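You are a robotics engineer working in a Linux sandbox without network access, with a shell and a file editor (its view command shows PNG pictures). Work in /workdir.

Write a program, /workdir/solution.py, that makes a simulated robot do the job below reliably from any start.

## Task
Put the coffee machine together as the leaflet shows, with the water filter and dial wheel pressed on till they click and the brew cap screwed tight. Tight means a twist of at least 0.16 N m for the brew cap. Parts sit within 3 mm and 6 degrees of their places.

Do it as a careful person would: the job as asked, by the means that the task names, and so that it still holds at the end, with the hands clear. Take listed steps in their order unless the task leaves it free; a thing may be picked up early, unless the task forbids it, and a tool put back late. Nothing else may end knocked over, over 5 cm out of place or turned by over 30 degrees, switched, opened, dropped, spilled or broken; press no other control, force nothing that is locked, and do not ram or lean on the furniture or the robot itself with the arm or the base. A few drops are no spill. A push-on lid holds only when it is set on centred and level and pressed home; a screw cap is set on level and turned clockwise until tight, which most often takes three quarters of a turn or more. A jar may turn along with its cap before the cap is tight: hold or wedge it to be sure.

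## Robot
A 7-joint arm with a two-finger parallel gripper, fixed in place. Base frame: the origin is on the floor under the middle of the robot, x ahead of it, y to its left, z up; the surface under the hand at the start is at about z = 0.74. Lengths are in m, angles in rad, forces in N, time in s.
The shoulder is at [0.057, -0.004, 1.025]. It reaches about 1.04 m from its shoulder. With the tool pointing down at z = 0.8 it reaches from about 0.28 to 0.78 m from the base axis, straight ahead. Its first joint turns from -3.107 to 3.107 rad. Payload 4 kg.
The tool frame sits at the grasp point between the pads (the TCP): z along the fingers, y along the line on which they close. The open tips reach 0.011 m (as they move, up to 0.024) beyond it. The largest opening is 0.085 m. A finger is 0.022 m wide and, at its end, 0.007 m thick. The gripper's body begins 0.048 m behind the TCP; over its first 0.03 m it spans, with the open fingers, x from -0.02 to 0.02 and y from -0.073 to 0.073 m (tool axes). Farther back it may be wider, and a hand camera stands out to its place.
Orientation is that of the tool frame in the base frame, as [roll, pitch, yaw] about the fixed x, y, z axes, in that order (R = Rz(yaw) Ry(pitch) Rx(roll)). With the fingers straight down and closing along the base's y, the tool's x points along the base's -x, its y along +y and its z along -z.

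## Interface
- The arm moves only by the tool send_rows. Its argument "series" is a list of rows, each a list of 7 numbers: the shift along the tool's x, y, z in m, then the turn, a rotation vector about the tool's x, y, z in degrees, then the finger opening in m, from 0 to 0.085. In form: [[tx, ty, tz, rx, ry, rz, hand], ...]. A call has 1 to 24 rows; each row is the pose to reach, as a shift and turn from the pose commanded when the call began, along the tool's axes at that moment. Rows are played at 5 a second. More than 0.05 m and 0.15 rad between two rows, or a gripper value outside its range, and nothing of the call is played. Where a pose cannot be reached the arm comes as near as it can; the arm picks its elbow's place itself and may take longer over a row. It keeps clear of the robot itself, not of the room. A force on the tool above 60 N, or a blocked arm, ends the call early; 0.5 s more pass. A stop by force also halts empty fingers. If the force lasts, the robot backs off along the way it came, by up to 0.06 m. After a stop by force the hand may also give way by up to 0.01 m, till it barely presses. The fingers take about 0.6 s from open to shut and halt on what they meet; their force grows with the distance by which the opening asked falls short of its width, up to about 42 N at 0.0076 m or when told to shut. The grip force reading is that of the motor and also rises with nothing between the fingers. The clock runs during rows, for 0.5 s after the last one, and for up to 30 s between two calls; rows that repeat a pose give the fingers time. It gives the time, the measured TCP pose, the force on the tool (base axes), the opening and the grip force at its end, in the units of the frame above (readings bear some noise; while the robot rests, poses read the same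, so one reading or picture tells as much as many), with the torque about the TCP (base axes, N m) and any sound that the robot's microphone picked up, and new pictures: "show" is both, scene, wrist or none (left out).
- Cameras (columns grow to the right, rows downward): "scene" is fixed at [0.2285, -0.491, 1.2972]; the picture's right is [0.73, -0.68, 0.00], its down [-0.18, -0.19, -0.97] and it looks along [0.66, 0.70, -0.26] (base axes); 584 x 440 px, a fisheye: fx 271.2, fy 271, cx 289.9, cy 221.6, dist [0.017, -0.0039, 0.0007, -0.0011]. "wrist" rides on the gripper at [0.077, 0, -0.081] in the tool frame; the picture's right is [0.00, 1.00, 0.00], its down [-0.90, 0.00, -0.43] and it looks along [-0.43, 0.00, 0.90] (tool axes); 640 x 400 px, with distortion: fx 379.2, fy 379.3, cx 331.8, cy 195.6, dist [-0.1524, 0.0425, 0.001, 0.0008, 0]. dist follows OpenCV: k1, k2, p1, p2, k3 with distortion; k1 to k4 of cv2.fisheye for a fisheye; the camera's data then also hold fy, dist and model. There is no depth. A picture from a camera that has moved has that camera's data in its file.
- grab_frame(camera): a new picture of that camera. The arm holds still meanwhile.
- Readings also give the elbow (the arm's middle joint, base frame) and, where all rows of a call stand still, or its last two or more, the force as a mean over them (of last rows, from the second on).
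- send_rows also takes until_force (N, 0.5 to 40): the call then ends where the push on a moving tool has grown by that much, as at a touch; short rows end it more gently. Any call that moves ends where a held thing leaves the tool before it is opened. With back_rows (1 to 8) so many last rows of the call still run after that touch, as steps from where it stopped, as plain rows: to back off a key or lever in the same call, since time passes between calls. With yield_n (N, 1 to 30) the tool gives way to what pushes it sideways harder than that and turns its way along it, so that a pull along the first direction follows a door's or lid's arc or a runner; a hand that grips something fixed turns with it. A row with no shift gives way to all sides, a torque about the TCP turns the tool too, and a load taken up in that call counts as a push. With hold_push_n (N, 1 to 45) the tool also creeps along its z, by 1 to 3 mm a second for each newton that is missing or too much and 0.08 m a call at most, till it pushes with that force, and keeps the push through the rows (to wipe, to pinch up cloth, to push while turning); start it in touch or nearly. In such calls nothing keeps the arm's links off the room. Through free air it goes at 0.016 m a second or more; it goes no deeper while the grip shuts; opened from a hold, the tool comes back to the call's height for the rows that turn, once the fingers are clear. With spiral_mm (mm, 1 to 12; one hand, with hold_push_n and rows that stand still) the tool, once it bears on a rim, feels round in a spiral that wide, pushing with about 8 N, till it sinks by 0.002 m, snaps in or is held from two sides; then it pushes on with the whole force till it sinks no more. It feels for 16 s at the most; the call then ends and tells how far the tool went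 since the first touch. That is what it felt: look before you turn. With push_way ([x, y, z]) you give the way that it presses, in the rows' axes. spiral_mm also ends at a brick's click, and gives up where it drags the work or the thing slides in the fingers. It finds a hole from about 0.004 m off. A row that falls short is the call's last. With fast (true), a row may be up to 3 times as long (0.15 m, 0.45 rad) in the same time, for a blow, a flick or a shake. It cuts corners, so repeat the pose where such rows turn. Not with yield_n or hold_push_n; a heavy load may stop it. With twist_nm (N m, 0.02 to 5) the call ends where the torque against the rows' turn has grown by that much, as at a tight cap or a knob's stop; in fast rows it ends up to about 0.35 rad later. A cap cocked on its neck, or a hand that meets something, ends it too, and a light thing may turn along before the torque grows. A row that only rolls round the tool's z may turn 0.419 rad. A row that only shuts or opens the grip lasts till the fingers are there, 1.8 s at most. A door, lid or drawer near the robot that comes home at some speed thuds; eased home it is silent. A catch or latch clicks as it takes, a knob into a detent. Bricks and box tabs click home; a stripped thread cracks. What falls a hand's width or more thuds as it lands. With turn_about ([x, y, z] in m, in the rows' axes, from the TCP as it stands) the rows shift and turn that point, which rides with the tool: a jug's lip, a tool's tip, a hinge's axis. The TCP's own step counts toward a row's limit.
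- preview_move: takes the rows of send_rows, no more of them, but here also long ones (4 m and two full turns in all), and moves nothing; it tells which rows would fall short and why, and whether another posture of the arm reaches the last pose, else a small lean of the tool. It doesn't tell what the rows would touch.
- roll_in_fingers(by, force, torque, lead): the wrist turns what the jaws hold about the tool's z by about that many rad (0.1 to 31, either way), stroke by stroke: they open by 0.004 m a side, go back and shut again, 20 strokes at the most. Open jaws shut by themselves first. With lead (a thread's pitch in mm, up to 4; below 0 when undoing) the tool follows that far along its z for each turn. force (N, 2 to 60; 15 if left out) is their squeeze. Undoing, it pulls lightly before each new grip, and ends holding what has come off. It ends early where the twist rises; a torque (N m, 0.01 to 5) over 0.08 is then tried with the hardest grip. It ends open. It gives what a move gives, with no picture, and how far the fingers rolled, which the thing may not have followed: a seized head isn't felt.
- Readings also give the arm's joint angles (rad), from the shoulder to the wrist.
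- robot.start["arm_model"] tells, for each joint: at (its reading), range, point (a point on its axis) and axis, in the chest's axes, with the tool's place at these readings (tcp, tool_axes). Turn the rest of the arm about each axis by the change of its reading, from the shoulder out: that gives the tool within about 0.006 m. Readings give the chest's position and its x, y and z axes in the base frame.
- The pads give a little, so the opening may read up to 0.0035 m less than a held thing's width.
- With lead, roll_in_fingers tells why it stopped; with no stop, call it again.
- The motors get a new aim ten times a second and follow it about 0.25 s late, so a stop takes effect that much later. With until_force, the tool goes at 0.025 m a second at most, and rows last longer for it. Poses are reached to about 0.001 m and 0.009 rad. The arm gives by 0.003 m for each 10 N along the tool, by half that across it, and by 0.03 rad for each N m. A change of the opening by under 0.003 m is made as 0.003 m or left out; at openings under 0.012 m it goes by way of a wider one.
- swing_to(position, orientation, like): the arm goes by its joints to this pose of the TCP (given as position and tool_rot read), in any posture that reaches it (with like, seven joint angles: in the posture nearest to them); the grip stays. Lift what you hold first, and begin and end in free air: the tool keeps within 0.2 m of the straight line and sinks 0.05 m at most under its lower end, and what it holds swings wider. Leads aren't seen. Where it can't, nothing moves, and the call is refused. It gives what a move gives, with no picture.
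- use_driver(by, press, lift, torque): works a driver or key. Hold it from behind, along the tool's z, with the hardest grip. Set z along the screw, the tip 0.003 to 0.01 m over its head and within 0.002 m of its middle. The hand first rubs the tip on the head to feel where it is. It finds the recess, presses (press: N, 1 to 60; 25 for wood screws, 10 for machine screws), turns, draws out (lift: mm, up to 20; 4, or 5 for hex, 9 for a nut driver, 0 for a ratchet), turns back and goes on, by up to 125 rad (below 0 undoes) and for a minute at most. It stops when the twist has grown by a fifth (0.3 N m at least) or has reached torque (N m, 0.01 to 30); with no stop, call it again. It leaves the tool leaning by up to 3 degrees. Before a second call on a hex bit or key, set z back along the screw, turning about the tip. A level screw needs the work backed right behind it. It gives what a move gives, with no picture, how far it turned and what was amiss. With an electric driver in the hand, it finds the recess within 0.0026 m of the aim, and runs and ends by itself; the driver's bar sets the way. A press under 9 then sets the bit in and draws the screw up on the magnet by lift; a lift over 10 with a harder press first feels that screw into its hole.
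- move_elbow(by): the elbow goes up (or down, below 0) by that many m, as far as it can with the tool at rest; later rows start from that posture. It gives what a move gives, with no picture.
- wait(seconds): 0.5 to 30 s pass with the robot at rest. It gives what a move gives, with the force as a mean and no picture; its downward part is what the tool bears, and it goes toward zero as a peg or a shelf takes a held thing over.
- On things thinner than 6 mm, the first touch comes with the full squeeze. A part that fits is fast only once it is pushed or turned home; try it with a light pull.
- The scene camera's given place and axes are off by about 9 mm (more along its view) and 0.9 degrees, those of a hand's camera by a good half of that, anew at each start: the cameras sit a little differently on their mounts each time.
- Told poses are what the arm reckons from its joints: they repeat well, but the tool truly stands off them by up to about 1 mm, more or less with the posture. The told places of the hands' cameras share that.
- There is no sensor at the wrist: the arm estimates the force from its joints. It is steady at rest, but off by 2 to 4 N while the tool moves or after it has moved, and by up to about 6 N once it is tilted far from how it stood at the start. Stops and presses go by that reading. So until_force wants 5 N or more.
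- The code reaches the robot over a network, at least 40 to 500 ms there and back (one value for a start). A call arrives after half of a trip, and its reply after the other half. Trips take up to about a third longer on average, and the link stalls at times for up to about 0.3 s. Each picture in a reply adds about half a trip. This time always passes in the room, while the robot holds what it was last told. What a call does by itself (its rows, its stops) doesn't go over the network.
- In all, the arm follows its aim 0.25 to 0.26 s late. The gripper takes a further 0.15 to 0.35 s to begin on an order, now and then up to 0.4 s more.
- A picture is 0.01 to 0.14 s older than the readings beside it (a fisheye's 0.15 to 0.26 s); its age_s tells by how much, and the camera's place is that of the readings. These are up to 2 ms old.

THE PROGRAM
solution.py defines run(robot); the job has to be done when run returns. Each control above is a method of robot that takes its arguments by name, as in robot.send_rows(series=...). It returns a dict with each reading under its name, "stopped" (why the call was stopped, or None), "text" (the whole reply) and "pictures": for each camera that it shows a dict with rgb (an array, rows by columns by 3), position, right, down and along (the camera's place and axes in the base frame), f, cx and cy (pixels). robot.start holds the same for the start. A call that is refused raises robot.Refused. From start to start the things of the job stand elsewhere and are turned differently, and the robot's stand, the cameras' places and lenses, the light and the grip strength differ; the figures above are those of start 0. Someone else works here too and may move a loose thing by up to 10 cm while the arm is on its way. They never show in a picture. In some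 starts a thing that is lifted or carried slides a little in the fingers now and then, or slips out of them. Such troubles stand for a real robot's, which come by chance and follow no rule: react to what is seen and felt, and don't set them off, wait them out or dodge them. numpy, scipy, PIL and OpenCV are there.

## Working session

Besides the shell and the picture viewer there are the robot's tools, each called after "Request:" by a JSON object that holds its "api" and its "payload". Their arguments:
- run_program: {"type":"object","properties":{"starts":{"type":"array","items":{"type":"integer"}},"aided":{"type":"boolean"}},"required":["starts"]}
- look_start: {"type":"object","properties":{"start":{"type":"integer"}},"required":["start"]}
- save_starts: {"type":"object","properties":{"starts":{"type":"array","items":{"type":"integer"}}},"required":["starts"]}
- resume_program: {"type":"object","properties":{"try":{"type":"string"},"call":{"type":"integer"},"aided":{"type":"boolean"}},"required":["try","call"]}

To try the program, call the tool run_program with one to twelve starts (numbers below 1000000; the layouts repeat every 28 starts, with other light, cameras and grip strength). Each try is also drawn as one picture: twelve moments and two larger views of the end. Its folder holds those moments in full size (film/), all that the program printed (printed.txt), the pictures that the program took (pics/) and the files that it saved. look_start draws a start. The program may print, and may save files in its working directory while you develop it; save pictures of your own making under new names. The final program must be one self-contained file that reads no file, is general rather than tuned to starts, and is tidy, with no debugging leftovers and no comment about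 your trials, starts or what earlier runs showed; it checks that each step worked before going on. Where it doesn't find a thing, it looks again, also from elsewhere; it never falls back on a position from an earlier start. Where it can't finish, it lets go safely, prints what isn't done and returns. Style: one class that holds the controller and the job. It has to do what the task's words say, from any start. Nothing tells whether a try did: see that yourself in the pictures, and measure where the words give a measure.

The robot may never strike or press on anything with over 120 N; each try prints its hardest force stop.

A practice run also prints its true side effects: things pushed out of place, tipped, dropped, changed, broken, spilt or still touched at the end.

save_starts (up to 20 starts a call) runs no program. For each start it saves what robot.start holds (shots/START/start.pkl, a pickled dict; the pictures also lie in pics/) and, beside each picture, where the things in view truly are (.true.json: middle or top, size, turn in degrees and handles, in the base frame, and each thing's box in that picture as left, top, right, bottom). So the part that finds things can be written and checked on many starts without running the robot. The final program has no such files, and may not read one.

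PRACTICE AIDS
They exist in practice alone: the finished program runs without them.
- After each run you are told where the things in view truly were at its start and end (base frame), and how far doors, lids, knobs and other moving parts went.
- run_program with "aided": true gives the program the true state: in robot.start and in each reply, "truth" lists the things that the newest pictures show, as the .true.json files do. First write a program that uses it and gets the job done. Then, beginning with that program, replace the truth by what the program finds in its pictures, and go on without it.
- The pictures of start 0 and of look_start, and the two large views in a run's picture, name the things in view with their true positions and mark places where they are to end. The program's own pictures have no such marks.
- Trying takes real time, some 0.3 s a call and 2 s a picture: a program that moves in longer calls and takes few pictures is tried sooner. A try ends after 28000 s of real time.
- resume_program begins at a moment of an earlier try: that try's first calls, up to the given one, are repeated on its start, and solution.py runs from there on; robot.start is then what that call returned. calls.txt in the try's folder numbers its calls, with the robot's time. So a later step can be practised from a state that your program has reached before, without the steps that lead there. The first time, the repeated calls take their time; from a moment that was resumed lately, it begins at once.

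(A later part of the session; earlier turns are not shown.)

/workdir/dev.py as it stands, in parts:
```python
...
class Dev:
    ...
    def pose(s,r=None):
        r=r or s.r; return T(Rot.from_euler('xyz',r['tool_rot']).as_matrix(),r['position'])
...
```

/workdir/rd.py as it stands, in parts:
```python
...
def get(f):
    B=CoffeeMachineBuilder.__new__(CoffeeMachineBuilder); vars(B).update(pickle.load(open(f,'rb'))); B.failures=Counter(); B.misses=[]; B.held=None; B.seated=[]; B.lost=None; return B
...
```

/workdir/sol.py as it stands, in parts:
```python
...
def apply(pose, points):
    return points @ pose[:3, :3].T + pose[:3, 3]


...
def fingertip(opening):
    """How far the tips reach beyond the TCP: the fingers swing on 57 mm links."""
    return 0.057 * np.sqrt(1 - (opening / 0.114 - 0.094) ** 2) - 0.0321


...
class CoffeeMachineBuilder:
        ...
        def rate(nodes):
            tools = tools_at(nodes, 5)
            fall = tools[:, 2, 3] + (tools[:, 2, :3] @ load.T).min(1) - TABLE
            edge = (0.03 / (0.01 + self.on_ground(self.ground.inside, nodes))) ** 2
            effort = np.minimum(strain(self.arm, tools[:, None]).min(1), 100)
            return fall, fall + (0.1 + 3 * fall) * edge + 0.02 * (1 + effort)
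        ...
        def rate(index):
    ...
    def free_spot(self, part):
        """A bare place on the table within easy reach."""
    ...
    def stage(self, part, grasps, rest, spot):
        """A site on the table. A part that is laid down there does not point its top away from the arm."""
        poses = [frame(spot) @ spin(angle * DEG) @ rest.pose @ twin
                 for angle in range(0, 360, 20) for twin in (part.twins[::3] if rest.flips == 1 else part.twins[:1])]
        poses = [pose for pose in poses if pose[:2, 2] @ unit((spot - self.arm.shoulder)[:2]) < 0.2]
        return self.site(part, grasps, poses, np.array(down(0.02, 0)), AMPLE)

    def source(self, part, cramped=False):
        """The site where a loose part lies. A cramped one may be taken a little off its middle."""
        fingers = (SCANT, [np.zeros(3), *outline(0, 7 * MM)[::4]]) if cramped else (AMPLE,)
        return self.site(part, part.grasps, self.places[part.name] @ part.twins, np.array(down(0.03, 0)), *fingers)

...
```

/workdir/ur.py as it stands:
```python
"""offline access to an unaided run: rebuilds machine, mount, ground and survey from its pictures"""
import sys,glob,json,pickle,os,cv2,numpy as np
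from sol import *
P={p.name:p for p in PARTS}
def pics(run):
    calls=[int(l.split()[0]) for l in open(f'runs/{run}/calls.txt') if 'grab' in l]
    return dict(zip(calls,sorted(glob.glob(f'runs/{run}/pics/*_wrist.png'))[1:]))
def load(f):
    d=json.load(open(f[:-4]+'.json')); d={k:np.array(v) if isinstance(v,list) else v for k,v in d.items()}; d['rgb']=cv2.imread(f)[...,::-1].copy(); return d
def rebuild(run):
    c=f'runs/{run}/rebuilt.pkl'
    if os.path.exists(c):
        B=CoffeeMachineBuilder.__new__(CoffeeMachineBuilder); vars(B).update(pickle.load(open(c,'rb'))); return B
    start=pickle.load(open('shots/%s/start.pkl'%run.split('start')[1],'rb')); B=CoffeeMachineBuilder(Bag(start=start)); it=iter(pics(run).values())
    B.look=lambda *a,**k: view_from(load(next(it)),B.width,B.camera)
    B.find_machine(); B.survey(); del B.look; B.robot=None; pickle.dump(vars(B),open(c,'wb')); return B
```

Request:
{"api": "run_program", "payload": {"starts": [203,199,333,307,314,332,87317,320], "aided": true}}

```text
start 203: the program ran to its end; ended at 1391 s after 604 calls; force stops 0; side effects: none; picture: runs/033_start203/film.png
truly, at the start (base frame, m): coffee machine middle [0.4, 0.4, 0.811], turned -35.0 degrees; capsule bin middle [0.071, 0.603, 0.762], turned 89.0 degrees; drip cup middle [0.212, 0.493, 0.756], turned -143.0 degrees; drip grid middle [0.311, 0.625, 0.747], turned -58.0 degrees; water tank middle [0.697, 0.129, 0.797], turned -10.0 degrees; tank lid middle [0.523, 0.053, 0.752], turned -124.0 degrees; brew chamber middle [0.015, 0.745, 0.764], turned -124.0 degrees; coffee capsule middle [0.136, 0.436, 0.755], turned 168.0 degrees; coffee spout middle [0.458, 0.192, 0.756], turned -53.0 degrees; water filter middle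 [0.619, 0.298, 0.758], turned -171.0 degrees; brew cap middle [0.168, 0.798, 0.766], turned 126.0 degrees; dial wheel middle [0.28, 0.247, 0.749], turned 76.0 degrees
truly, at the end (base frame, m): coffee machine middle [0.4, 0.4, 0.811], turned -35.0 degrees; capsule bin middle [0.363, 0.437, 0.79], turned -35.0 degrees; drip cup middle [0.32, 0.375, 0.763], turned -35.0 degrees; drip grid middle [0.32, 0.375, 0.78], turned 145.0 degrees; water tank middle [0.49, 0.425, 0.804], turned -35.0 degrees; tank lid middle [0.49, 0.426, 0.868], turned 145.0 degrees; coffee spout middle [0.339, 0.402, 0.874], turned -35.0 degrees; water filter middle [0.49, 0.425, 0.801], turned -127.0 degrees; brew cap middle [0.398, 0.487, 0.901], turned -29.0 degrees; dial wheel middle [0.42, 0.318, 0.78], turned -168.0 degrees; leaflet middle [0.486, 0.788, 0.873], turned -43.0 degrees
tank lid: it has slid in the fingers
tank lid: it slipped out of the fingers
tank lid: it has slid in the fingers
tank lid: it is no longer where it was
tank lid: it slipped out of the fingers
coffee capsule: it slipped out of the fingers
The coffee machine is put together.

start 199: the program ran to its end; ended at 984 s after 451 calls; force stops 0; side effects: none; picture: runs/033_start199/film.png
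truly, at the start (base frame, m): coffee machine middle [0.34, 0.408, 0.811], turned -42.0 degrees; capsule bin middle [0.035, 0.515, 0.762], turned 66.0 degrees; drip cup middle [0.173, 0.49, 0.756], turned -18.0 degrees; drip grid middle [0.0, 0.649, 0.747], turned -34.0 degrees; water tank middle [0.603, 0.398, 0.797], turned -150.0 degrees; tank lid middle [0.688, 0.098, 0.752], turned -179.0 degrees; brew chamber middle [0.285, 0.639, 0.764], turned 101.0 degrees; coffee capsule middle [0.239, 0.708, 0.755], turned -166.0 degrees; coffee spout middle [0.473, 0.28, 0.756], turned -112.0 degrees; water filter middle [0.538, 0.218, 0.758], turned -125.0 degrees; brew cap middle [0.134, 0.631, 0.766], turned -26.0 degrees; dial wheel middle [0.619, 0.274, 0.749], turned -9.0 degrees
truly, at the end (base frame, m): coffee machine middle [0.34, 0.408, 0.811], turned -42.0 degrees; drip cup middle [0.256, 0.393, 0.763], turned -42.0 degrees; drip grid middle [0.256, 0.393, 0.78], turned 138.0 degrees; water tank middle [0.432, 0.423, 0.804], turned 138.0 degrees; tank lid middle [0.432, 0.423, 0.868], turned 138.0 degrees; coffee spout middle [0.279, 0.419, 0.874], turned -42.0 degrees; water filter middle [0.432, 0.423, 0.801], turned -133.0 degrees; brew cap middle [0.349, 0.495, 0.901], turned 129.0 degrees; dial wheel middle [0.349, 0.325, 0.78], turned -21.0 degrees; leaflet middle [0.431, 0.781, 0.873], turned -45.0 degrees
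drip cup: it is no longer where it was
The coffee machine is put together.

start 333: the program ran to its end; ended at 951 s after 438 calls; force stops 0; side effects: none; picture: runs/033_start333/film.png
truly, at the start (base frame, m): coffee machine middle [0.53, 0.423, 0.811], turned -123.0 degrees; capsule bin middle [0.293, 0.378, 0.762], turned 130.0 degrees; drip cup middle [0.402, 0.266, 0.756], turned -110.0 degrees; drip grid middle [0.271, 0.593, 0.747], turned 122.0 degrees; water tank middle [0.779, 0.306, 0.797], turned -75.0 degrees; tank lid middle [0.817, 0.185, 0.752], turned 61.0 degrees; brew chamber middle [0.243, 0.698, 0.764], turned 175.0 degrees; coffee capsule middle [0.12, 0.533, 0.755], turned -146.0 degrees; coffee spout middle [0.651, 0.206, 0.756], turned -116.0 degrees; water filter middle [0.721, 0.107, 0.758], turned 168.0 degrees; brew cap middle [0.212, 0.471, 0.766], turned 137.0 degrees; dial wheel middle [0.476, 0.203, 0.749], turned -83.0 degrees
truly, at the end (base frame, m): coffee machine middle [0.53, 0.424, 0.811], turned -123.0 degrees; capsule bin middle [0.566, 0.462, 0.79], turned -123.0 degrees; drip cup middle [0.502, 0.504, 0.763], turned -123.0 degrees; drip grid middle [0.502, 0.504, 0.78], turned 57.0 degrees; water tank middle [0.559, 0.335, 0.804], turned -123.0 degrees; tank lid middle [0.558, 0.335, 0.868], turned 57.0 degrees; coffee spout middle [0.53, 0.486, 0.874], turned -123.0 degrees; water filter middle [0.559, 0.335, 0.801], turned -35.0 degrees; brew cap middle [0.617, 0.429, 0.901], turned -89.0 degrees; dial wheel middle [0.449, 0.401, 0.78], turned -110.0 degrees; leaflet middle [0.526, 0.788, 0.873], turned -42.0 degrees
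The coffee machine is put together.

start 307: the program ran to its end; ended at 1334 s after 541 calls; force stops 0; side effects: none; picture: runs/033_start307/film.png
truly, at the start (base frame, m): coffee machine middle [0.549, 0.022, 0.811], turned -104.0 degrees; capsule bin middle [0.411, 0.314, 0.762], turned 164.0 degrees; drip cup middle [0.635, 0.34, 0.756], turned -176.0 degrees; drip grid middle [0.433, 0.47, 0.747], turned -127.0 degrees; water tank middle [0.602, -0.2, 0.797], turned -70.0 degrees; tank lid middle [0.483, -0.185, 0.752], turned -155.0 degrees; brew chamber middle [0.33, 0.473, 0.764], turned 108.0 degrees; coffee capsule middle [0.553, 0.34, 0.755], turned 135.0 degrees; coffee spout middle [0.671, -0.293, 0.756], turned -105.0 degrees; water filter middle [0.466, -0.349, 0.758], turned -161.0 degrees; brew cap middle [0.59, 0.236, 0.766], turned -101.0 degrees; dial wheel middle [0.36, -0.037, 0.749], turned 12.0 degrees
truly, at the end (base frame, m): coffee machine middle [0.549, 0.022, 0.811], turned -104.0 degrees; capsule bin middle [0.571, 0.07, 0.79], turned -104.0 degrees; drip cup middle [0.497, 0.09, 0.763], turned 76.0 degrees; drip grid middle [0.498, 0.09, 0.78], turned -104.0 degrees; water tank middle [0.604, -0.053, 0.804], turned 76.0 degrees; tank lid middle [0.605, -0.053, 0.868], turned 75.0 degrees; coffee spout middle [0.53, 0.08, 0.874], turned -104.0 degrees; water filter middle [0.604, -0.053, 0.801], turned -22.0 degrees; brew cap middle [0.63, 0.055, 0.901], turned 44.0 degrees; dial wheel middle [0.479, -0.025, 0.78], turned 104.0 degrees; leaflet middle [0.795, 0.41, 0.873], turned -88.0 degrees
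drip cup: it has slid in the fingers
drip grid: it slipped out of the fingers
The coffee machine is put together.

start 314: the program ran to its end; ended at 1099 s after 501 calls; force stops 0; side effects: none; picture: runs/033_start314/film.png
truly, at the start (base frame, m): coffee machine middle [0.693, -0.17, 0.811], turned -22.0 degrees; capsule bin middle [0.358, 0.227, 0.762], turned 136.0 degrees; drip cup middle [0.603, 0.138, 0.756], turned -121.0 degrees; drip grid middle [0.354, 0.349, 0.747], turned -115.0 degrees; water tank middle [0.396, -0.378, 0.797], turned 118.0 degrees; tank lid middle [0.438, -0.496, 0.752], turned -43.0 degrees; brew chamber middle [0.475, 0.009, 0.764], turned -3.0 degrees; coffee capsule middle [0.356, 0.055, 0.755], turned 159.0 degrees; coffee spout middle [0.442, -0.058, 0.756], turned 116.0 degrees; water filter middle [0.558, -0.437, 0.758], turned -102.0 degrees; brew cap middle [0.482, 0.131, 0.766], turned -72.0 degrees; dial wheel middle [0.463, -0.154, 0.749], turned 75.0 degrees
truly, at the end (base frame, m): coffee machine middle [0.693, -0.17, 0.811], turned -22.0 degrees; drip cup middle [0.619, -0.213, 0.763], turned 158.0 degrees; drip grid middle [0.618, -0.212, 0.78], turned -22.0 degrees; water tank middle [0.775, -0.126, 0.804], turned 158.0 degrees; tank lid middle [0.775, -0.126, 0.868], turned -22.0 degrees; coffee spout middle [0.632, -0.181, 0.874], turned -22.0 degrees; water filter middle [0.775, -0.126, 0.801], turned 143.0 degrees; brew cap middle [0.672, -0.085, 0.901], turned -104.0 degrees; dial wheel middle [0.73, -0.246, 0.78], turned -35.0 degrees
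drip cup: it has slid in the fingers
drip cup: it slipped out of the fingers
brew cap: it has slid in the fingers
The coffee machine is put together.

start 332: the program ran to its end; ended at 1219 s after 525 calls; force stops 0; side effects: none; picture: runs/033_start332/film.png
truly, at the start (base frame, m): coffee machine middle [0.507, -0.044, 0.811], turned 1.0 degrees; capsule bin middle [0.486, 0.169, 0.762], turned -70.0 degrees; drip cup middle [0.614, 0.192, 0.756], turned 78.0 degrees; drip grid middle [0.557, 0.401, 0.747], turned 139.0 degrees; water tank middle [0.378, -0.235, 0.797], turned 39.0 degrees; tank lid middle [0.578, -0.262, 0.752], turned 157.0 degrees; brew chamber middle [0.405, 0.395, 0.764], turned 8.0 degrees; coffee capsule middle [0.348, 0.286, 0.755], turned 3.0 degrees; coffee spout middle [0.384, -0.388, 0.756], turned -112.0 degrees; water filter middle [0.598, -0.412, 0.758], turned 89.0 degrees; brew cap middle [0.683, -0.023, 0.766], turned -3.0 degrees; dial wheel middle [0.339, 0.007, 0.749], turned 107.0 degrees
truly, at the end (base frame, m): coffee machine middle [0.507, -0.044, 0.811], turned 1.0 degrees; capsule bin middle [0.455, -0.037, 0.79], turned 1.0 degrees; drip cup middle [0.457, -0.114, 0.763], turned -179.0 degrees; drip grid middle [0.458, -0.113, 0.78], turned 1.0 degrees; water tank middle [0.565, 0.029, 0.804], turned -178.0 degrees; tank lid middle [0.565, 0.029, 0.868], turned -179.0 degrees; coffee spout middle [0.456, -0.079, 0.874], turned 1.0 degrees; water filter middle [0.565, 0.029, 0.801], turned 94.0 degrees; brew cap middle [0.453, 0.024, 0.901], turned -143.0 degrees; dial wheel middle [0.571, -0.099, 0.78], turned 79.0 degrees
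drip cup: it is no longer where it was
brew cap: it slipped out of the fingers
brew cap: it has slid in the fingers
The coffee machine is put together.

start 87317: the program ran to its end; ended at 1232 s after 579 calls; force stops 0; side effects: none; picture: runs/033_start87317/film.png
truly, at the start (base frame, m): coffee machine middle [0.437, 0.273, 0.811], turned 130.0 degrees; capsule bin middle [0.16, 0.401, 0.762], turned -87.0 degrees; drip cup middle [0.318, 0.427, 0.756], turned -29.0 degrees; drip grid middle [0.241, 0.597, 0.747], turned -134.0 degrees; water tank middle [0.607, 0.153, 0.797], turned 138.0 degrees; tank lid middle [0.728, 0.032, 0.752], turned -69.0 degrees; brew chamber middle [0.198, 0.734, 0.764], turned -147.0 degrees; coffee capsule middle [0.163, 0.521, 0.755], turned 159.0 degrees; coffee spout middle [0.798, 0.229, 0.756], turned 7.0 degrees; water filter middle [0.634, 0.367, 0.758], turned 174.0 degrees; brew cap middle [0.237, 0.477, 0.766], turned 118.0 degrees; dial wheel middle [0.554, 0.037, 0.749], turned 151.0 degrees
truly, at the end (base frame, m): coffee machine middle [0.437, 0.273, 0.811], turned 130.0 degrees; drip cup middle [0.523, 0.276, 0.763], turned -50.0 degrees; drip grid middle [0.523, 0.276, 0.78], turned 130.0 degrees; water tank middle [0.607, 0.153, 0.797], turned 138.0 degrees; tank lid middle [0.728, 0.032, 0.752], turned -69.0 degrees; brew chamber middle [0.198, 0.734, 0.764], turned -147.0 degrees; coffee capsule middle [0.163, 0.521, 0.755], turned 159.0 degrees; coffee spout middle [0.798, 0.229, 0.756], turned 7.0 degrees; water filter middle [0.634, 0.367, 0.758], turned 174.0 degrees; brew cap middle [0.237, 0.477, 0.766], turned 118.0 degrees; dial wheel middle [0.604, -0.012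, 0.756], turned -10.0 degrees
drip grid: it has slid in the fingers
drip grid: it slipped out of the fingers
dial wheel: it has slid in the fingers
dial wheel: it slipped out of the fingers
Not done: dial wheel, water tank, water filter, tank lid, brew chamber, coffee capsule, brew cap, coffee spout.

start 320: the program ran to its end; ended at 1111 s after 499 calls; force stops 0; side effects: none; picture: runs/033_start320/film.png
truly, at the start (base frame, m): coffee machine middle [0.479, 0.367, 0.811], turned -145.0 degrees; capsule bin middle [0.005, 0.613, 0.762], turned -114.0 degrees; drip cup middle [0.41, 0.622, 0.756], turned 150.0 degrees; drip grid middle [0.113, 0.67, 0.747], turned -100.0 degrees; water tank middle [0.634, 0.115, 0.797], turned -168.0 degrees; tank lid middle [0.74, 0.367, 0.752], turned 122.0 degrees; brew chamber middle [0.248, 0.737, 0.764], turned 36.0 degrees; coffee capsule middle [0.236, 0.433, 0.755], turned -178.0 degrees; coffee spout middle [0.29, 0.262, 0.756], turned -13.0 degrees; water filter middle [0.661, 0.233, 0.758], turned 138.0 degrees; brew cap middle [0.249, 0.618, 0.766], turned -69.0 degrees; dial wheel middle [0.482, 0.107, 0.749], turned -61.0 degrees
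truly, at the end (base frame, m): coffee machine middle [0.479, 0.367, 0.811], turned -145.0 degrees; drip cup middle [0.484, 0.452, 0.763], turned 35.0 degrees; drip grid middle [0.485, 0.452, 0.78], turned 35.0 degrees; water tank middle [0.472, 0.274, 0.804], turned -145.0 degrees; tank lid middle [0.473, 0.274, 0.868], turned 35.0 degrees; coffee spout middle [0.503, 0.424, 0.874], turned -145.0 degrees; water filter middle [0.472, 0.274, 0.801], turned -78.0 degrees; brew cap middle [0.562, 0.339, 0.901], turned 59.0 degrees; dial wheel middle [0.396, 0.377, 0.78], turned -117.0 degrees; leaflet middle [0.472, 0.813, 0.873], turned -48.0 degrees
drip grid: the fingers missed it
brew cap: it has slid in the fingers
The coffee machine is put together.
```

```bash
cd /workdir; ls runs | tail -9; awk '/STATE dial wheel/{p=1} p' runs/033_start87317/log.txt | cut -c1-190 | head -130
```

```text
032_start338
033_start199
033_start203
033_start307
033_start314
033_start320
033_start332
033_start333
033_start87317
 206   454 == STATE dial wheel
 214   465 located dial wheel [553 38 740] up0 err[-0.8 0.7 0.5] tilt0 e0.63 c0.98
 214   465 plan w32 lean-0 at[0 0 8] g0.6 s0.3 t0.3 5s
 225   487 picked width 32.0 force 39.5
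 225   487   road n36 36 36 50 50 25 25 25 25 60 60 46 66
 229   498   load SLID [-0.2 -3.3] t-0.8 e0.11>0.64 err[-1.2 0.8 -0.6] tilt1
 229   498 !! TROUBLE it has slid in the fingers in insert < bring < bring
 229   498   road n43 66 66 49 61 41 25 24 25 25 26 27 50 50 38 20
 232   509   > send_rows stopped=stopped in row 8: the held thing left the tool; the commande {} F [-0.1, 0.3, 1.4] at [0.7504, 0.1456, 0.799]
 232   509 !! TROUBLE it slipped out of the fingers in take < follow < move
 239   523   SEEK [776 196 756] up90 e0.65 c1.00 r0.60 true [775 192 756] 90  12s
 250   559   SEEK [774 192 756] up93 e0.55 c0.95 r0.46 true [775 192 756] 90  11s
 250   559 located dial wheel [765 195 756] up93 err[-0.8 0.2 -0.3] tilt90 e0.55 c0.95
 250   559 plan NONE
 250   559 plan w32 lean-90 at[0 4 8] g0.3 s2.2 t0.1 STAGE 5s
 261   599 picked width 32.0 force 39.6
 261   599   road n35 48 28 25 25 24 25 25 25 25 31 34 25
 265   609   load same [0.8 0.3] t3.0 e0.37>0.43 err[3.2 -1.9 -1.0] tilt88
 269   616   > send_rows stopped=stopped in row 13: the force on the tool changed by as much  {} F [-0.2, 1.4, 0.0] at [0.6117, -0.0004, 0.7754]
 269   616   advance short 2.3 off [0.1 -0.1 2.3] F [-0.2 1.4 0.0]
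 269   616   letgo at [-386.5 99.0 -14.6][-73.6 62.0 -61.7] F [-0.2 1.4 0.0]
 280   634 located dial wheel [612 5 756] up90 err[-0.4 1.4 0.1] tilt90 e0.42 c0.98
 280   634 plan w32 lean90 at[-0 -4 8] g0.3 s0.1 t0.1 STAGE 2s
 291   658 picked width 31.5 force 39.5
 291   658   road n11 30 25 25 25
 294   661   load same [-0.2 0.3] t0.4 e0.62>0.61 err[-0.2 0.3 0.3] tilt90
 295   665   > send_rows stopped=stopped in row 14: the force on the tool changed by as much  {} F [-0.9, -0.7, 0.5] at [0.6046, 0.0027, 0.7761]
 295   665   advance short 2.8 off [-0.3 -0.8 2.8] F [-0.9 -0.7 0.5]
 295   665   letgo at [-383.4 108.7 -14.1][86.2 31.0 30.9] F [-0.9 -0.7 0.5]
 306   689 located dial wheel [601 -5 756] up90 err[-1.1 0.8 0.1] tilt90 e0.42 c0.96
 306   689 plan w32 lean90 at[-0 -4 8] g0.3 s0.1 t0.1 STAGE 1s
 316   713 picked width 31.5 force 39.5
 316   713   road n3 29
 319   714   load same [-0.1 0.1] t0.1 e0.58>0.58 err[-0.2 1.1 0.4] tilt90
 320   718   > send_rows stopped=stopped in row 14: the force on the tool changed by as much  {} F [-0.3, 1.6, -0.4] at [0.6053, -0.0115, 0.7761]
 320   718   advance short 3.2 off [0.3 -0.1 3.2] F [-0.3 1.6 -0.4]
 320   718   letgo at [-394.8 117.5 -13.7][86.1 31.0 31.0] F [-0.3 1.6 -0.4]
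 331   741 located dial wheel [603 -19 756] up90 err[-0.1 1.6 0.1] tilt90 e0.34 c0.96
 331   741 plan w32 lean90 at[-0 -4 8] g0.3 s0.1 t0.1 STAGE 1s
 344   768 picked width 31.5 force 39.6
 344   768   road n3 30
 347   770   load same [-0.0 0.1] t-0.1 e0.58>0.57 err[0.1 1.9 0.3] tilt89
 348   773   > send_rows stopped=stopped in row 13: the force on the tool changed by as much  {} F [-1.5, -0.3, 0.5] at [0.6054, -0.0107, 0.7753]
 348   773   advance short 2.7 off [0.4 0.2 2.7] F [-1.5 -0.3 0.5]
 348   773   letgo at [-394.6 117.3 -14.2][86.3 31.2 31.4] F [-1.5 -0.3 0.5]
 359   796 located dial wheel [603 -19 756] up90 err[-0.7 1.0 0.1] tilt90 e0.40 c0.96
 359   796 plan w32 lean90 at[-0 -4 8] g0.3 s0.1 t0.1 STAGE 1s
 371   822 picked width 31.5 force 39.8
 371   822   road n3 30
 374   824   load same [-0.1 0.1] t0.1 e0.59>0.59 err[0.3 0.8 -0.6] tilt90
 378   831   > send_rows stopped=stopped in row 13: the force on the tool changed by as much  {} F [0.8, 0.3, 2.1] at [0.6055, -0.0119, 0.7761]
 378   831   advance short 2.9 off [0.6 -0.4 2.9] F [0.8 0.3 2.1]
 378   831   letgo at [-395.1 117.3 -14.1][85.7 31.3 31.3] F [0.8 0.3 2.1]
 389   854 located dial wheel [603 -19 756] up90 err[-0.3 1.5 0.1] tilt90 e0.39 c0.97
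 389   854 plan w32 lean90 at[-0 -4 8] g0.3 s0.1 t0.1 STAGE 1s
 399   878 picked width 31.5 force 39.4
 399   878   road n4 29 20
 402   880   load same [0.0 0.0] t0.1 e0.59>0.59 err[0.6 1.1 0.8] tilt90
 404   884   advance short 3.2 off [0.3 0.0 3.2] F [-0.2 0.3 3.7]
 404   884   letgo at [-394.7 117.3 -13.7][86.0 31.1 30.8] F [-0.2 0.3 3.7]
 415   908 located dial wheel [603 -19 756] up90 err[-0.3 1.1 0.1] tilt90 e0.40 c0.96
 415   908 plan w32 lean90 at[-0 -4 8] g0.3 s0.1 t0.1 STAGE 1s
 425   931 picked width 31.5 force 40.0
 425   931   road n3 30
 428   933   load same [-0.1 0.2] t-0.1 e0.60>0.59 err[-0.2 1.6 -0.1] tilt90
 432   940   advance short 2.8 off [-0.3 0.8 2.8] F [-0.3 1.0 5.5]
 432   940   letgo at [-393.8 117.2 -14.2][85.6 31.5 31.2] F [-0.3 1.0 5.5]
 443   964 located dial wheel [602 -18 756] up90 err[-0.1 1.4 0.1] tilt90 e0.38 c0.96
 443   964 plan w32 lean90 at[-0 -4 8] g0.3 s0.1 t0.1 STAGE 1s
 456   991 picked width 31.5 force 40.0
 456   991   road n4 30 20
 459   992   load same [-0.1 0.1] t-0.1 e0.59>0.59 err[0.3 1.0 0.5] tilt90
 461   997   > send_rows stopped=stopped in row 13: the force on the tool changed by as much  {} F [-0.6, 0.2, -1.1] at [0.6055, -0.0114, 0.7752]
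 461   997   advance short 2.6 off [0.5 -0.2 2.6] F [-0.6 0.2 -1.1]
 461   997   letgo at [-395.0 117.5 -14.3][86.3 31.0 31.0] F [-0.6 0.2 -1.1]
 472  1020 located dial wheel [602 -19 756] up90 err[-1.0 0.9 0.1] tilt90 e0.41 c0.96
 472  1020 plan w32 lean90 at[-0 -4 8] g0.3 s0.1 t0.1 STAGE 1s
 484  1046 picked width 31.5 force 39.5
 484  1046   road n4 30 20
 487  1048   load same [-0.0 0.1] t-0.2 e0.59>0.59 err[0.3 1.4 -0.5] tilt89
 491  1056   > send_rows stopped=stopped in row 14: the force on the tool changed by as much  {} F [-0.3, -1.3, -0.1] at [0.6055, -0.0118, 0.7757]
 491  1056   advance short 2.9 off [0.6 0.1 2.9] F [-0.3 -1.3 -0.1]
 491  1056   letgo at [-394.9 117.0 -14.1][85.8 31.2 30.8] F [-0.3 -1.3 -0.1]
 502  1078 located dial wheel [603 -19 756] up90 err[-0.9 1.5 0.1] tilt90 e0.38 c0.96
 502  1078 plan w32 lean90 at[-0 -4 8] g0.3 s0.1 t0.1 STAGE 1s
 515  1106 picked width 31.5 force 40.0
 515  1106   road n3 29
 518  1107   load same [-0.1 0.1] t0.1 e0.59>0.59 err[-0.1 0.8 0.2] tilt90
 519  1111   > send_rows stopped=stopped in row 14: the force on the tool changed by as much  {} F [0.0, -0.3, -1.1] at [0.6051, -0.0109, 0.776]
 519  1111   advance short 2.7 off [0.1 0.2 2.7] F [0.0 -0.3 -1.1]
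 519  1111   letgo at [-394.4 117.4 -14.2][86.0 31.2 31.1] F [0.0 -0.3 -1.1]
 530  1134 located dial wheel [602 -19 756] up90 err[-0.2 0.7 0.1] tilt90 e0.40 c0.97
 530  1134 plan w32 lean90 at[-0 -4 8] g0.3 s0.1 t0.1 STAGE 1s
 540  1158 picked width 31.5 force 39.6
 540  1158   road n3 30
 543  1160   load same [-0.0 0.0] t0.0 e0.57>0.57 err[0.7 2.1 0.2] tilt90
 547  1167   > send_rows stopped=stopped in row 13: the force on the tool changed by as much  {} F [-0.2, 1.8, -1.4] at [0.605, -0.0121, 0.7758]
 547  1167   advance short 2.9 off [0.1 -0.5 2.9] F [-0.2 1.8 -1.4]
 547  1167   letgo at [-394.8 117.8 -14.1][85.7 30.8 31.1] F [-0.2 1.8 -1.4]
 558  1190 located dial wheel [603 -20 756] up90 err[-0.4 1.5 0.1] tilt90 e0.41 c0.96
 558  1190 plan w32 lean90 at[-0 -4 8] g0.3 s0.1 t0.1 STAGE 1s
 571  1218 picked width 31.5 force 39.8
 571  1218   road n3 30
 574  1220   load same [-0.1 0.1] t0.1 e0.57>0.57 err[-0.1 1.3 0.1] tilt90
 575  1223   > send_rows stopped=stopped in row 14: the force on the tool changed by as much  {} F [-1.0, -0.8, -0.3] at [0.6054, -0.0119, 0.7761]
 575  1223   advance short 2.4 off [0.4 -0.6 2.4] F [-1.0 -0.8 -0.3]
 575  1223   letgo at [-395.2 117.6 -14.5][85.9 31.2 31.2] F [-1.0 -0.8 -0.3]
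 577  1227 FAILED dial wheel TRUE c[-326 55 16] exp[63 -56 40] ft[-6 39] yaw-140 tilt90
```

```bash
cd /workdir; grep -n 'LEANS' sol.py; ls runs/033_start87317/*.pkl | grep -E 'state|view30[0-9]'; cat mc.py; cat mc4.py | head -60; grep -l 'located dial wheel.*up[89]' runs/*/log.txt
```

```text
243:    for (middle, axis, width, cost), side, lean, depth in product(grips, sides, LEANS, (12, 8, 4, 0)):
270:LEANS = np.array([0, 180, *np.outer((5, 10, 20, 30, 45, 60, 90, 120, 135, 150), (1, -1)).ravel()]) * DEG
runs/033_start87317/state100.pkl
runs/033_start87317/state206.pkl
runs/033_start87317/state37.pkl
runs/033_start87317/state71.pkl
runs/033_start87317/view302.pkl
runs/033_start87317/view306.pkl
"""moved or fallen parts: is there a way to take them?"""
from rd import *
def samples(seed):
    dice=np.random.default_rng(seed); out=[]; tot=0
    for k,f in layouts().items():
        B=get(f)
        if len(B.places)<11: continue
        for p in PARTS:
            home=B.places[p.name]; c=apply(home,p.middle)
            for fell in (0,0,0,1,1,1):
                for _ in range(20):
                    a=dice.uniform(0,6.283); d=dice.uniform(.03,.1); by=np.array([d*np.cos(a),d*np.sin(a),0])
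                    if fell:
                        w=np.array([(r.prior-.8) for r in p.rests]); r=p.rests[dice.choice(len(w),p=w/w.sum())]
                        u=dice.choice([0,dice.random(),1]); m=(1-u)*c+u*apply(B.machine@p.seat,p.middle)+by
                        pose=frame((*m[:2],TABLE))@spin(dice.uniform(0,6.283))@r.pose
                    else: pose=nudged(home,np.array([*by,0,0,dice.uniform(-1,1)]),c)
                    sk=apply(pose,p.shape.skin)
                    if B.clearance([np.eye(4)],sk+UP*.012,p)>(.001 if fell else .008) and B.has_room(p,pose,MM) and B.on_ground(B.ground.inside,sk).min()>0: break
                else: continue
                tot+=1; m=apply(pose,p.middle); r=norm((m-B.arm.shoulder)[:2])
                if norm((m-B.machine[:3,3])[:2])<.21 or r>.68 or r<.34: out.append((k,p.name,fell,pose))
            B.places.pop(p.name); B.seated.append(p)
    return out,tot
def state(k,name,pose):
    B=get(layouts()[k])
    for p in PARTS:
        if p.name==name: break
        B.places.pop(p.name); B.seated.append(p)
    B.places[name]=pose; return B,p
def tell(B,p):
    pose=B.places[p.name]; m=apply(pose,p.middle); ax=B.machine[:3,:3].T@pose[:3,2]
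    return '%s inM%s axis%s r%.0f'%(p.name,np.round(apply(inverse(B.machine),m)*1e3).astype(int),np.round(ax,1),norm((m-B.arm.shoulder)[:2])*1e3)
if __name__=='__main__':
    S,tot=samples(int(sys.argv[1])); print(len(S),'of',tot,flush=True); hard=[]
    for k,name,fell,pose in S:
        B,p=state(k,name,pose)
        if B.hardship(p)<np.inf: continue
        hard.append((k,name,fell,pose))
    pickle.dump(hard,open('hard%s.pkl'%sys.argv[1],'wb')); print(len(hard),'hard')
from mc import *
want={(1,'tank lid'),(10,'coffee capsule'),(14,'coffee capsule'),(17,'coffee capsule'),(18,'water tank'),(19,'coffee capsule'),(19,'drip cup'),(20,'dial wheel'),(21,'coffee spout'),(23,'coffee capsule'),(25,'coffee spout'),(25,'water tank'),(3,'coffee spout'),(7,'coffee spout'),(27,'coffee capsule'),(9,'coffee capsule'),(24,'dial wheel')}
H=[h for s in (1,2) for h in pickle.load(open('hard%d.pkl'%s,'rb')) if h[:2] in want]
for k,name,fell,pose in H[int(sys.argv[1])::2]:
    B,p=state(k,name,pose); t0=time.process_time(); pl=B.plan(p,True,cramped=True)
    print(k,pl and 'cost%.1f open%.1f w%.1f'%(pl.cost,pl.source.opening*1e3,pl.grasp.width*1e3),tell(B,p),'%.0fs'%(time.process_time()-t0),flush=True)
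runs/018_start19/log.txt
runs/018_start36/log.txt
runs/024_start62/log.txt
runs/033_start87317/log.txt
```

```bash
cd /workdir; cat rd.py | head -60; for r in 018_start19 018_start36 024_start62; do grep -A3 'located dial wheel.*up[89]' runs/$r/log.txt | cut -c1-150; done
cat > t30.py <<'E'
from rd import *
import pickle
B=get('runs/033_start87317/state206.pkl')
v=pickle.load(open('runs/033_start87317/view316.pkl','rb')) if os.path.exists('runs/033_start87317/view316.pkl') else None
import glob
vs=sorted(glob.glob('runs/033_start87317/view*.pkl'),key=lambda s:int(s.split('view')[1][:-4]))
v=[pickle.load(open(s,'rb')) for s in vs if 308<int(s.split('view')[1][:-4])<318][0]
p=[q for q in PARTS if q.name=='dial wheel'][0]
B.places=v['places']; print(np.round(B.places[p.name],3))
src=B.source(p); spot=B.free_spot(p); print(spot,[(r.flips,r.prior) for r in p.rests])
st=[B.stage(p,p.grasps,r,spot) for r in p.rests]
for i,g in enumerate(p.grasps):
    z=g.pose[:3,2]
    print('lean%4.0f'%np.degrees(np.arctan2(-g.pose[2,0],-z[2])),np.round(apply(g.pose,UP*fingertip(g.width))*1e3),'g%.1f'%g.cost,'src %.1f'%src.rate(i).cost,['%.1f'%s.rate(i).cost for s in st])
E
OMP_NUM_THREADS=1 timeout 500 python3 t30.py
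```

```text
"""layouts as the survey saw them, and the plans for them"""
from ur import *
import time
def layouts():
    out={}
    for d in sorted(glob.glob('runs/01[5-9]*')+glob.glob('runs/021*')):
        k=int(d.split('start')[1])%28
        if os.path.exists(d+'/rebuilt.pkl'): out[k]=d+'/rebuilt.pkl'
        elif glob.glob(d+'/state*.pkl'): out[k]=min(glob.glob(d+'/state*.pkl'),key=lambda s:int(s.split('state')[-1][:-4]))
    return dict(sorted(out.items()))
def get(f):
    B=CoffeeMachineBuilder.__new__(CoffeeMachineBuilder); vars(B).update(pickle.load(open(f,'rb'))); B.failures=Counter(); B.misses=[]; B.held=None; B.seated=[]; B.lost=None; return B
if __name__=='__main__':
    a,b=map(int,sys.argv[1].split('/')); R={}
    for k,f in list(layouts().items())[a::b]:
        B=get(f); R[k]=[]
        if len(B.places)<11: print(k,'incomplete'); continue
        for p in PARTS:
            for _ in range(3):
                pl=B.plan(p)
                if not pl: print(k,p.name,'NO PLAN'); break
                R[k].append(Bag(name=p.name,plan=pl,places=dict(B.places),seated=[q.name for q in B.seated]))
                B.places[p.name]=pl.target.pose
                if pl.direct: break
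            B.seated.append(p)
        print(k,len(R[k]),' '.join('%.1f'%r.plan.source.cost for r in R[k]),flush=True)
        pickle.dump(R[k],open(f'plans/{k}.pkl','wb'))
 614  1548 located dial wheel [583 63 756] up90 err[2.1 -2.2 0.1] tilt90 e0.42 c0.99
 614  1548 plan w32 lean-90 at[0 4 8] g0.3 s0.1 t0.1 STAGE 1s
 624  1573 picked width 31.5 force 28.0
 628  1579   load SLID [-0.6 -0.1] t-4.6 e0.20>0.33 err[-0.6 2.3 0.1] tilt90
--
 642  1600 located dial wheel [623 25 756] up90 err[2.0 -0.1 0.1] tilt90 e0.28 c0.93
 642  1600 plan w32 lean30 at[0 0 8] g0.6 s4.0 t1.9 2s
 655  1629 picked width 31.5 force 27.2
 659  1638   load SLID [0.3 0.0] t3.4 e0.41>0.51 err[0.9 -0.9 1.2] tilt180
 510  1232 located dial wheel [510 46 792] up92 err[40.9 120.0 35.6] tilt90 e0.46 c0.90
 510  1232 plan w32 lean-90 at[0 0 8] g0.6 s1.1 t0.0 STAGE 1s
 515  1246 !! TROUBLE it is no longer where it was in pick < pick < fit_part
 524  1260   SEEK [513 37 793] up95 e0.46 c0.92 r0.30 true [471 -83 756] 90  4s
 524  1260 located dial wheel [511 46 793] up95 err[41.7 119.8 36.6] tilt90 e0.46 c0.92
 524  1260 plan w32 lean90 at[0 0 8] g0.6 s1.2 t0.0 STAGE 1s
 529  1275 !! TROUBLE it is no longer where it was in pick < pick < fit_part
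 540  1297   SEEK [512 37 802] up91 e0.45 c0.81 r0.27 true [471 -83 756] 90  4s
 540  1297 located dial wheel [513 27 802] up91 err[40.7 119.7 46.1] tilt90 e0.45 c0.81
 540  1297 plan w32 lean-90 at[0 4 8] g0.3 s0.2 t0.1 STAGE 1s
 545  1312 !! TROUBLE it is no longer where it was in pick < pick < fit_part
 555  1333   SEEK [512 37 792] up91 e0.42 c0.90 r0.26 true [471 -83 756] 90  4s
 555  1333 located dial wheel [514 27 792] up91 err[41.3 119.8 36.2] tilt90 e0.42 c0.90
 555  1333 plan w32 lean-90 at[0 0 8] g0.6 s0.9 t0.0 STAGE 1s
 559  1346 !! TROUBLE it is no longer where it was in pick < pick < fit_part
 570  1368   SEEK [512 41 784] up19 e0.31 c0.83 r0.21 true [471 -83 756] 90  4s
--
 580  1413 located dial wheel [486 42 788] up91 err[16.2 116.1 31.3] tilt90 e0.38 c0.94
 580  1413 plan w32 lean90 at[0 0 8] g0.6 s1.7 t0.0 STAGE 8s
 580  1413 plan w32 lean90 at[0 0 8] g0.6 s1.7 t0.0 STAGE 9s
 585  1436 !! TROUBLE it is no longer where it was in pick < pick < fit_part
--
 596  1456 located dial wheel [485 42 781] up91 err[15.7 115.6 25.2] tilt90 e0.45 c0.96
 596  1456 !! TROUBLE no grasp is free in plan < plan < plan
 606  1487   SEEK [487 33 781] up93 e0.46 c0.93 r0.24 true [471 -83 756] 90  4s
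 606  1487 located dial wheel [485 42 781] up93 err[15.6 116.1 24.8] tilt90 e0.46 c0.93
 606  1487 !! TROUBLE no grasp is free in plan < plan < plan
 616  1517   SEEK [483 53 772] up74 e0.50 c0.80 r0.35 true [471 -83 756] 90  4s
 616  1517 located dial wheel [481 62 770] up74 err[11.9 135.7 16.3] tilt90 e0.50 c0.80
 244   542 located dial wheel [601 -224 803] up90 err[160.2 -77.9 47.1] tilt90 e0.48 c0.84
 244   542 plan w32 lean30 at[0 0 8] g0.6 s2.7 t1.9 2s
 248   573 !! TROUBLE it is no longer where it was in pick < pick < bring
 258   598   SEEK [606 -208 803] up90 e0.44 c0.68 r0.25 true [438 -155 756] 90  10s
 258   598 located dial wheel [603 -217 803] up90 err[167.8 -53.1 47.1] tilt90 e0.44 c0.68
 258   598 plan w32 lean-90 at[0 4 8] g0.3 s0.1 t0.1 STAGE 1s
 270   638 !! TROUBLE the fingers missed it in pick < pick < bring
 280   667   SEEK [597 -232 804] up99 e0.53 c0.82 r0.32 true [438 -155 756] 90  13s
 280   667 located dial wheel [594 -241 806] up99 err[159.0 -77.2 47.9] tilt90 e0.53 c0.82
 280   667 plan w32 lean90 at[-0 -4 8] g0.3 s0.3 t0.1 STAGE 1s
 284   697 !! TROUBLE it is no longer where it was in pick < pick < bring
 292   717   SEEK [596 -232 801] up87 e0.44 c0.86 r0.27 true [438 -155 756] 90  13s
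 292   717 located dial wheel [593 -240 801] up87 err[158.4 -76.5 45.3] tilt90 e0.44 c0.86
 292   717 plan w32 lean90 at[0 0 8] g0.6 s0.1 t0.0 STAGE 1s
 301   756 !! TROUBLE the fingers missed it in pick < pick < bring
 309   776   SEEK [596 -232 803] up90 e0.46 c0.85 r0.24 true [438 -155 756] 90  12s
 309   776 located dial wheel [600 -223 803] up90 err[158.2 -77.1 47.1] tilt90 e0.46 c0.85
 309   776 plan w32 lean-30 at[0 0 8] g0.6 s2.7 t1.9 2s
 313   805 !! TROUBLE it is no longer where it was in pick < pick < bring
 321   819   SEEK [560 -250 756] up90 e0.33 c0.77 r0.23 true [438 -155 756] 90  10s
--
 465  1253 located dial wheel [445 -148 756] up90 err[-1.2 1.3 0.1] tilt90 e0.39 c0.90
 465  1253 plan w32 lean30 at[0 0 8] g0.6 s3.7 t1.9 2s
 478  1289 picked width 32.0 force 30.3
 478  1289   road n55 30 25 25 27 28 27 26 25 40 37 26 26 26 27 27 26 39 66 60
[[-0.983 -0.     0.183  0.601]
 [ 0.183 -0.     0.983 -0.005]
 [-0.     1.     0.     0.756]
 [ 0.     0.     0.     1.   ]]
[ 0.6052 -0.01    0.74  ] [(0, 1), (1, 0.92), (2, 0.92)]
lean  -0 [ 0. -0. -4.] g0.0 src inf ['inf', 'inf', 'inf']
lean  -0 [ 0. -0.  0.] g0.1 src inf ['inf', 'inf', 'inf']
lean  -0 [ 0. -0.  4.] g0.3 src inf ['0.9', 'inf', 'inf']
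lean  -0 [0. 0. 8.] g0.6 src inf ['0.3', 'inf', 'inf']
lean 180 [-0. -0. 20.] g0.0 src inf ['inf', 'inf', 'inf']
lean 180 [-0. -0. 16.] g0.1 src inf ['inf', 'inf', '1.2']
lean 180 [-0. -0. 12.] g0.3 src inf ['inf', 'inf', '0.4']
lean 180 [0. 0. 8.] g0.6 src inf ['inf', 'inf', '0.2']
lean   5 [ 0. -1. -4.] g0.0 src inf ['inf', 'inf', 'inf']
lean   5 [ 0. -1.  0.] g0.1 src inf ['inf', 'inf', 'inf']
lean   5 [ 0. -0.  4.] g0.3 src inf ['1.2', 'inf', 'inf']
lean   5 [0. 0. 8.] g0.6 src inf ['0.4', 'inf', 'inf']
lean  -5 [ 0.  1. -4.] g0.0 src inf ['inf', 'inf', 'inf']
lean  -5 [0. 1. 0.] g0.1 src inf ['inf', 'inf', 'inf']
lean  -5 [0. 0. 4.] g0.3 src inf ['1.2', 'inf', 'inf']
lean  -5 [0. 0. 8.] g0.6 src inf ['0.4', 'inf', 'inf']
lean  10 [ 0. -2. -4.] g0.0 src inf ['inf', 'inf', 'inf']
lean  10 [ 0. -1.  0.] g0.1 src inf ['inf', 'inf', 'inf']
lean  10 [ 0. -1.  4.] g0.3 src inf ['1.5', 'inf', 'inf']
lean  10 [0. 0. 8.] g0.6 src inf ['0.6', 'inf', 'inf']
lean -10 [ 0.  2. -4.] g0.0 src inf ['inf', 'inf', 'inf']
lean -10 [0. 1. 0.] g0.1 src inf ['inf', 'inf', 'inf']
lean -10 [0. 1. 4.] g0.3 src inf ['1.5', 'inf', 'inf']
lean -10 [0. 0. 8.] g0.6 src inf ['0.6', 'inf', 'inf']
lean  20 [ 0. -4. -3.] g0.0 src inf ['inf', 'inf', 'inf']
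lean  20 [ 0. -3.  0.] g0.1 src inf ['inf', 'inf', 'inf']
lean  20 [ 0. -1.  4.] g0.3 src inf ['inf', 'inf', 'inf']
lean  20 [0. 0. 8.] g0.6 src inf ['1.1', 'inf', 'inf']
lean -20 [ 0.  4. -3.] g0.0 src inf ['inf', 'inf', 'inf']
lean -20 [0. 3. 0.] g0.1 src inf ['inf', 'inf', 'inf']
lean -20 [0. 1. 4.] g0.3 src inf ['inf', 'inf', 'inf']
lean -20 [0. 0. 8.] g0.6 src inf ['1.1', 'inf', 'inf']
lean  30 [ 0. -6. -2.] g0.0 src inf ['inf', 'inf', 'inf']
lean  30 [ 0. -4.  1.] g0.1 src inf ['inf', '3.5', 'inf']
lean  30 [ 0. -2.  5.] g0.3 src inf ['inf', '3.0', 'inf']
lean  30 [0. 0. 8.] g0.6 src inf ['1.9', '2.7', 'inf']
lean -30 [ 0.  6. -2.] g0.0 src inf ['inf', 'inf', 'inf']
lean -30 [0. 4. 1.] g0.1 src inf ['inf', 'inf', 'inf']
lean -30 [0. 2. 5.] g0.3 src inf ['inf', 'inf', 'inf']
lean -30 [0. 0. 8.] g0.6 src inf ['1.9', 'inf', 'inf']
lean  45 [ 0. -8. -0.] g0.0 src inf ['inf', 'inf', 'inf']
lean  45 [ 0. -6.  2.] g0.1 src inf ['inf', '2.5', 'inf']
lean  45 [ 0. -3.  5.] g0.3 src inf ['inf', '1.8', 'inf']
lean  45 [0. 0. 8.] g0.6 src inf ['inf', '1.5', 'inf']
lean -45 [ 0.  8. -0.] g0.0 src inf ['inf', 'inf', 'inf']
lean -45 [0. 6. 2.] g0.1 src inf ['inf', '2.5', 'inf']
lean -45 [0. 3. 5.] g0.3 src inf ['inf', '1.8', 'inf']
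lean -45 [0. 0. 8.] g0.6 src inf ['inf', '1.5', 'inf']
lean  60 [  0. -10.   2.] g0.0 src inf ['inf', 'inf', 'inf']
lean  60 [ 0. -7.  4.] g0.1 src inf ['inf', '1.5', 'inf']
lean  60 [ 0. -3.  6.] g0.3 src 2.7 ['inf', '1.0', 'inf']
lean  60 [0. 0. 8.] g0.6 src 2.5 ['inf', '0.7', 'inf']
lean -60 [ 0. 10.  2.] g0.0 src inf ['inf', 'inf', 'inf']
lean -60 [0. 7. 4.] g0.1 src inf ['inf', '1.5', 'inf']
lean -60 [0. 3. 6.] g0.3 src inf ['inf', '1.0', 'inf']
lean -60 [0. 0. 8.] g0.6 src inf ['inf', '0.7', 'inf']
lean  90 [ -0. -12.   8.] g0.0 src 0.9 ['inf', '0.9', 'inf']
lean  90 [-0. -8.  8.] g0.1 src 0.3 ['inf', '0.3', 'inf']
lean  90 [-0. -4.  8.] g0.3 src 0.1 ['inf', '0.1', 'inf']
lean  90 [0. 0. 8.] g0.6 src 0.0 ['inf', '0.0', 'inf']
lean -90 [ 0. 12.  8.] g0.0 src 0.9 ['inf', '0.9', 'inf']
lean -90 [0. 8. 8.] g0.1 src 0.3 ['inf', '0.3', 'inf']
lean -90 [0. 4. 8.] g0.3 src 0.3 ['inf', '0.1', 'inf']
lean -90 [0. 0. 8.] g0.6 src 0.3 ['inf', '0.0', 'inf']
lean 120 [ -0. -10.  14.] g0.0 src inf ['inf', 'inf', 'inf']
lean 120 [-0. -7. 12.] g0.1 src 1.5 ['inf', '1.5', 'inf']
lean 120 [-0. -3. 10.] g0.3 src 1.0 ['inf', '1.0', 'inf']
lean 120 [0. 0. 8.] g0.6 src 0.7 ['inf', '0.7', '3.9']
lean-120 [-0. 10. 14.] g0.0 src inf ['inf', 'inf', 'inf']
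lean-120 [-0.  7. 12.] g0.1 src 1.5 ['inf', '1.5', 'inf']
lean-120 [-0.  3. 10.] g0.3 src 1.0 ['inf', '1.0', 'inf']
lean-120 [0. 0. 8.] g0.6 src 0.7 ['inf', '0.7', 'inf']
lean 135 [-0. -8. 16.] g0.0 src inf ['inf', 'inf', 'inf']
lean 135 [-0. -6. 14.] g0.1 src 2.5 ['inf', '2.5', 'inf']
lean 135 [-0. -3. 11.] g0.3 src 1.8 ['inf', '1.8', 'inf']
lean 135 [0. 0. 8.] g0.6 src 1.5 ['inf', '1.5', '2.3']
lean-135 [-0.  8. 16.] g0.0 src inf ['inf', 'inf', 'inf']
lean-135 [-0.  6. 14.] g0.1 src 2.5 ['inf', '2.5', 'inf']
lean-135 [-0.  3. 11.] g0.3 src 1.8 ['inf', '1.8', 'inf']
lean-135 [0. 0. 8.] g0.6 src 1.5 ['inf', '1.5', '2.3']
lean 150 [-0. -6. 18.] g0.0 src inf ['inf', 'inf', 'inf']
lean 150 [-0. -4. 15.] g0.1 src inf ['inf', 'inf', 'inf']
lean 150 [-0. -2. 11.] g0.3 src inf ['inf', 'inf', '2.0']
lean 150 [0. 0. 8.] g0.6 src inf ['inf', 'inf', '1.2']
lean-150 [-0.  6. 18.] g0.0 src inf ['inf', 'inf', 'inf']
lean-150 [-0.  4. 15.] g0.1 src 8.1 ['inf', '4.2', 'inf']
lean-150 [-0.  2. 11.] g0.3 src 7.7 ['inf', '3.8', '2.0']
lean-150 [0. 0. 8.] g0.6 src 7.5 ['inf', '3.6', '1.2']
```

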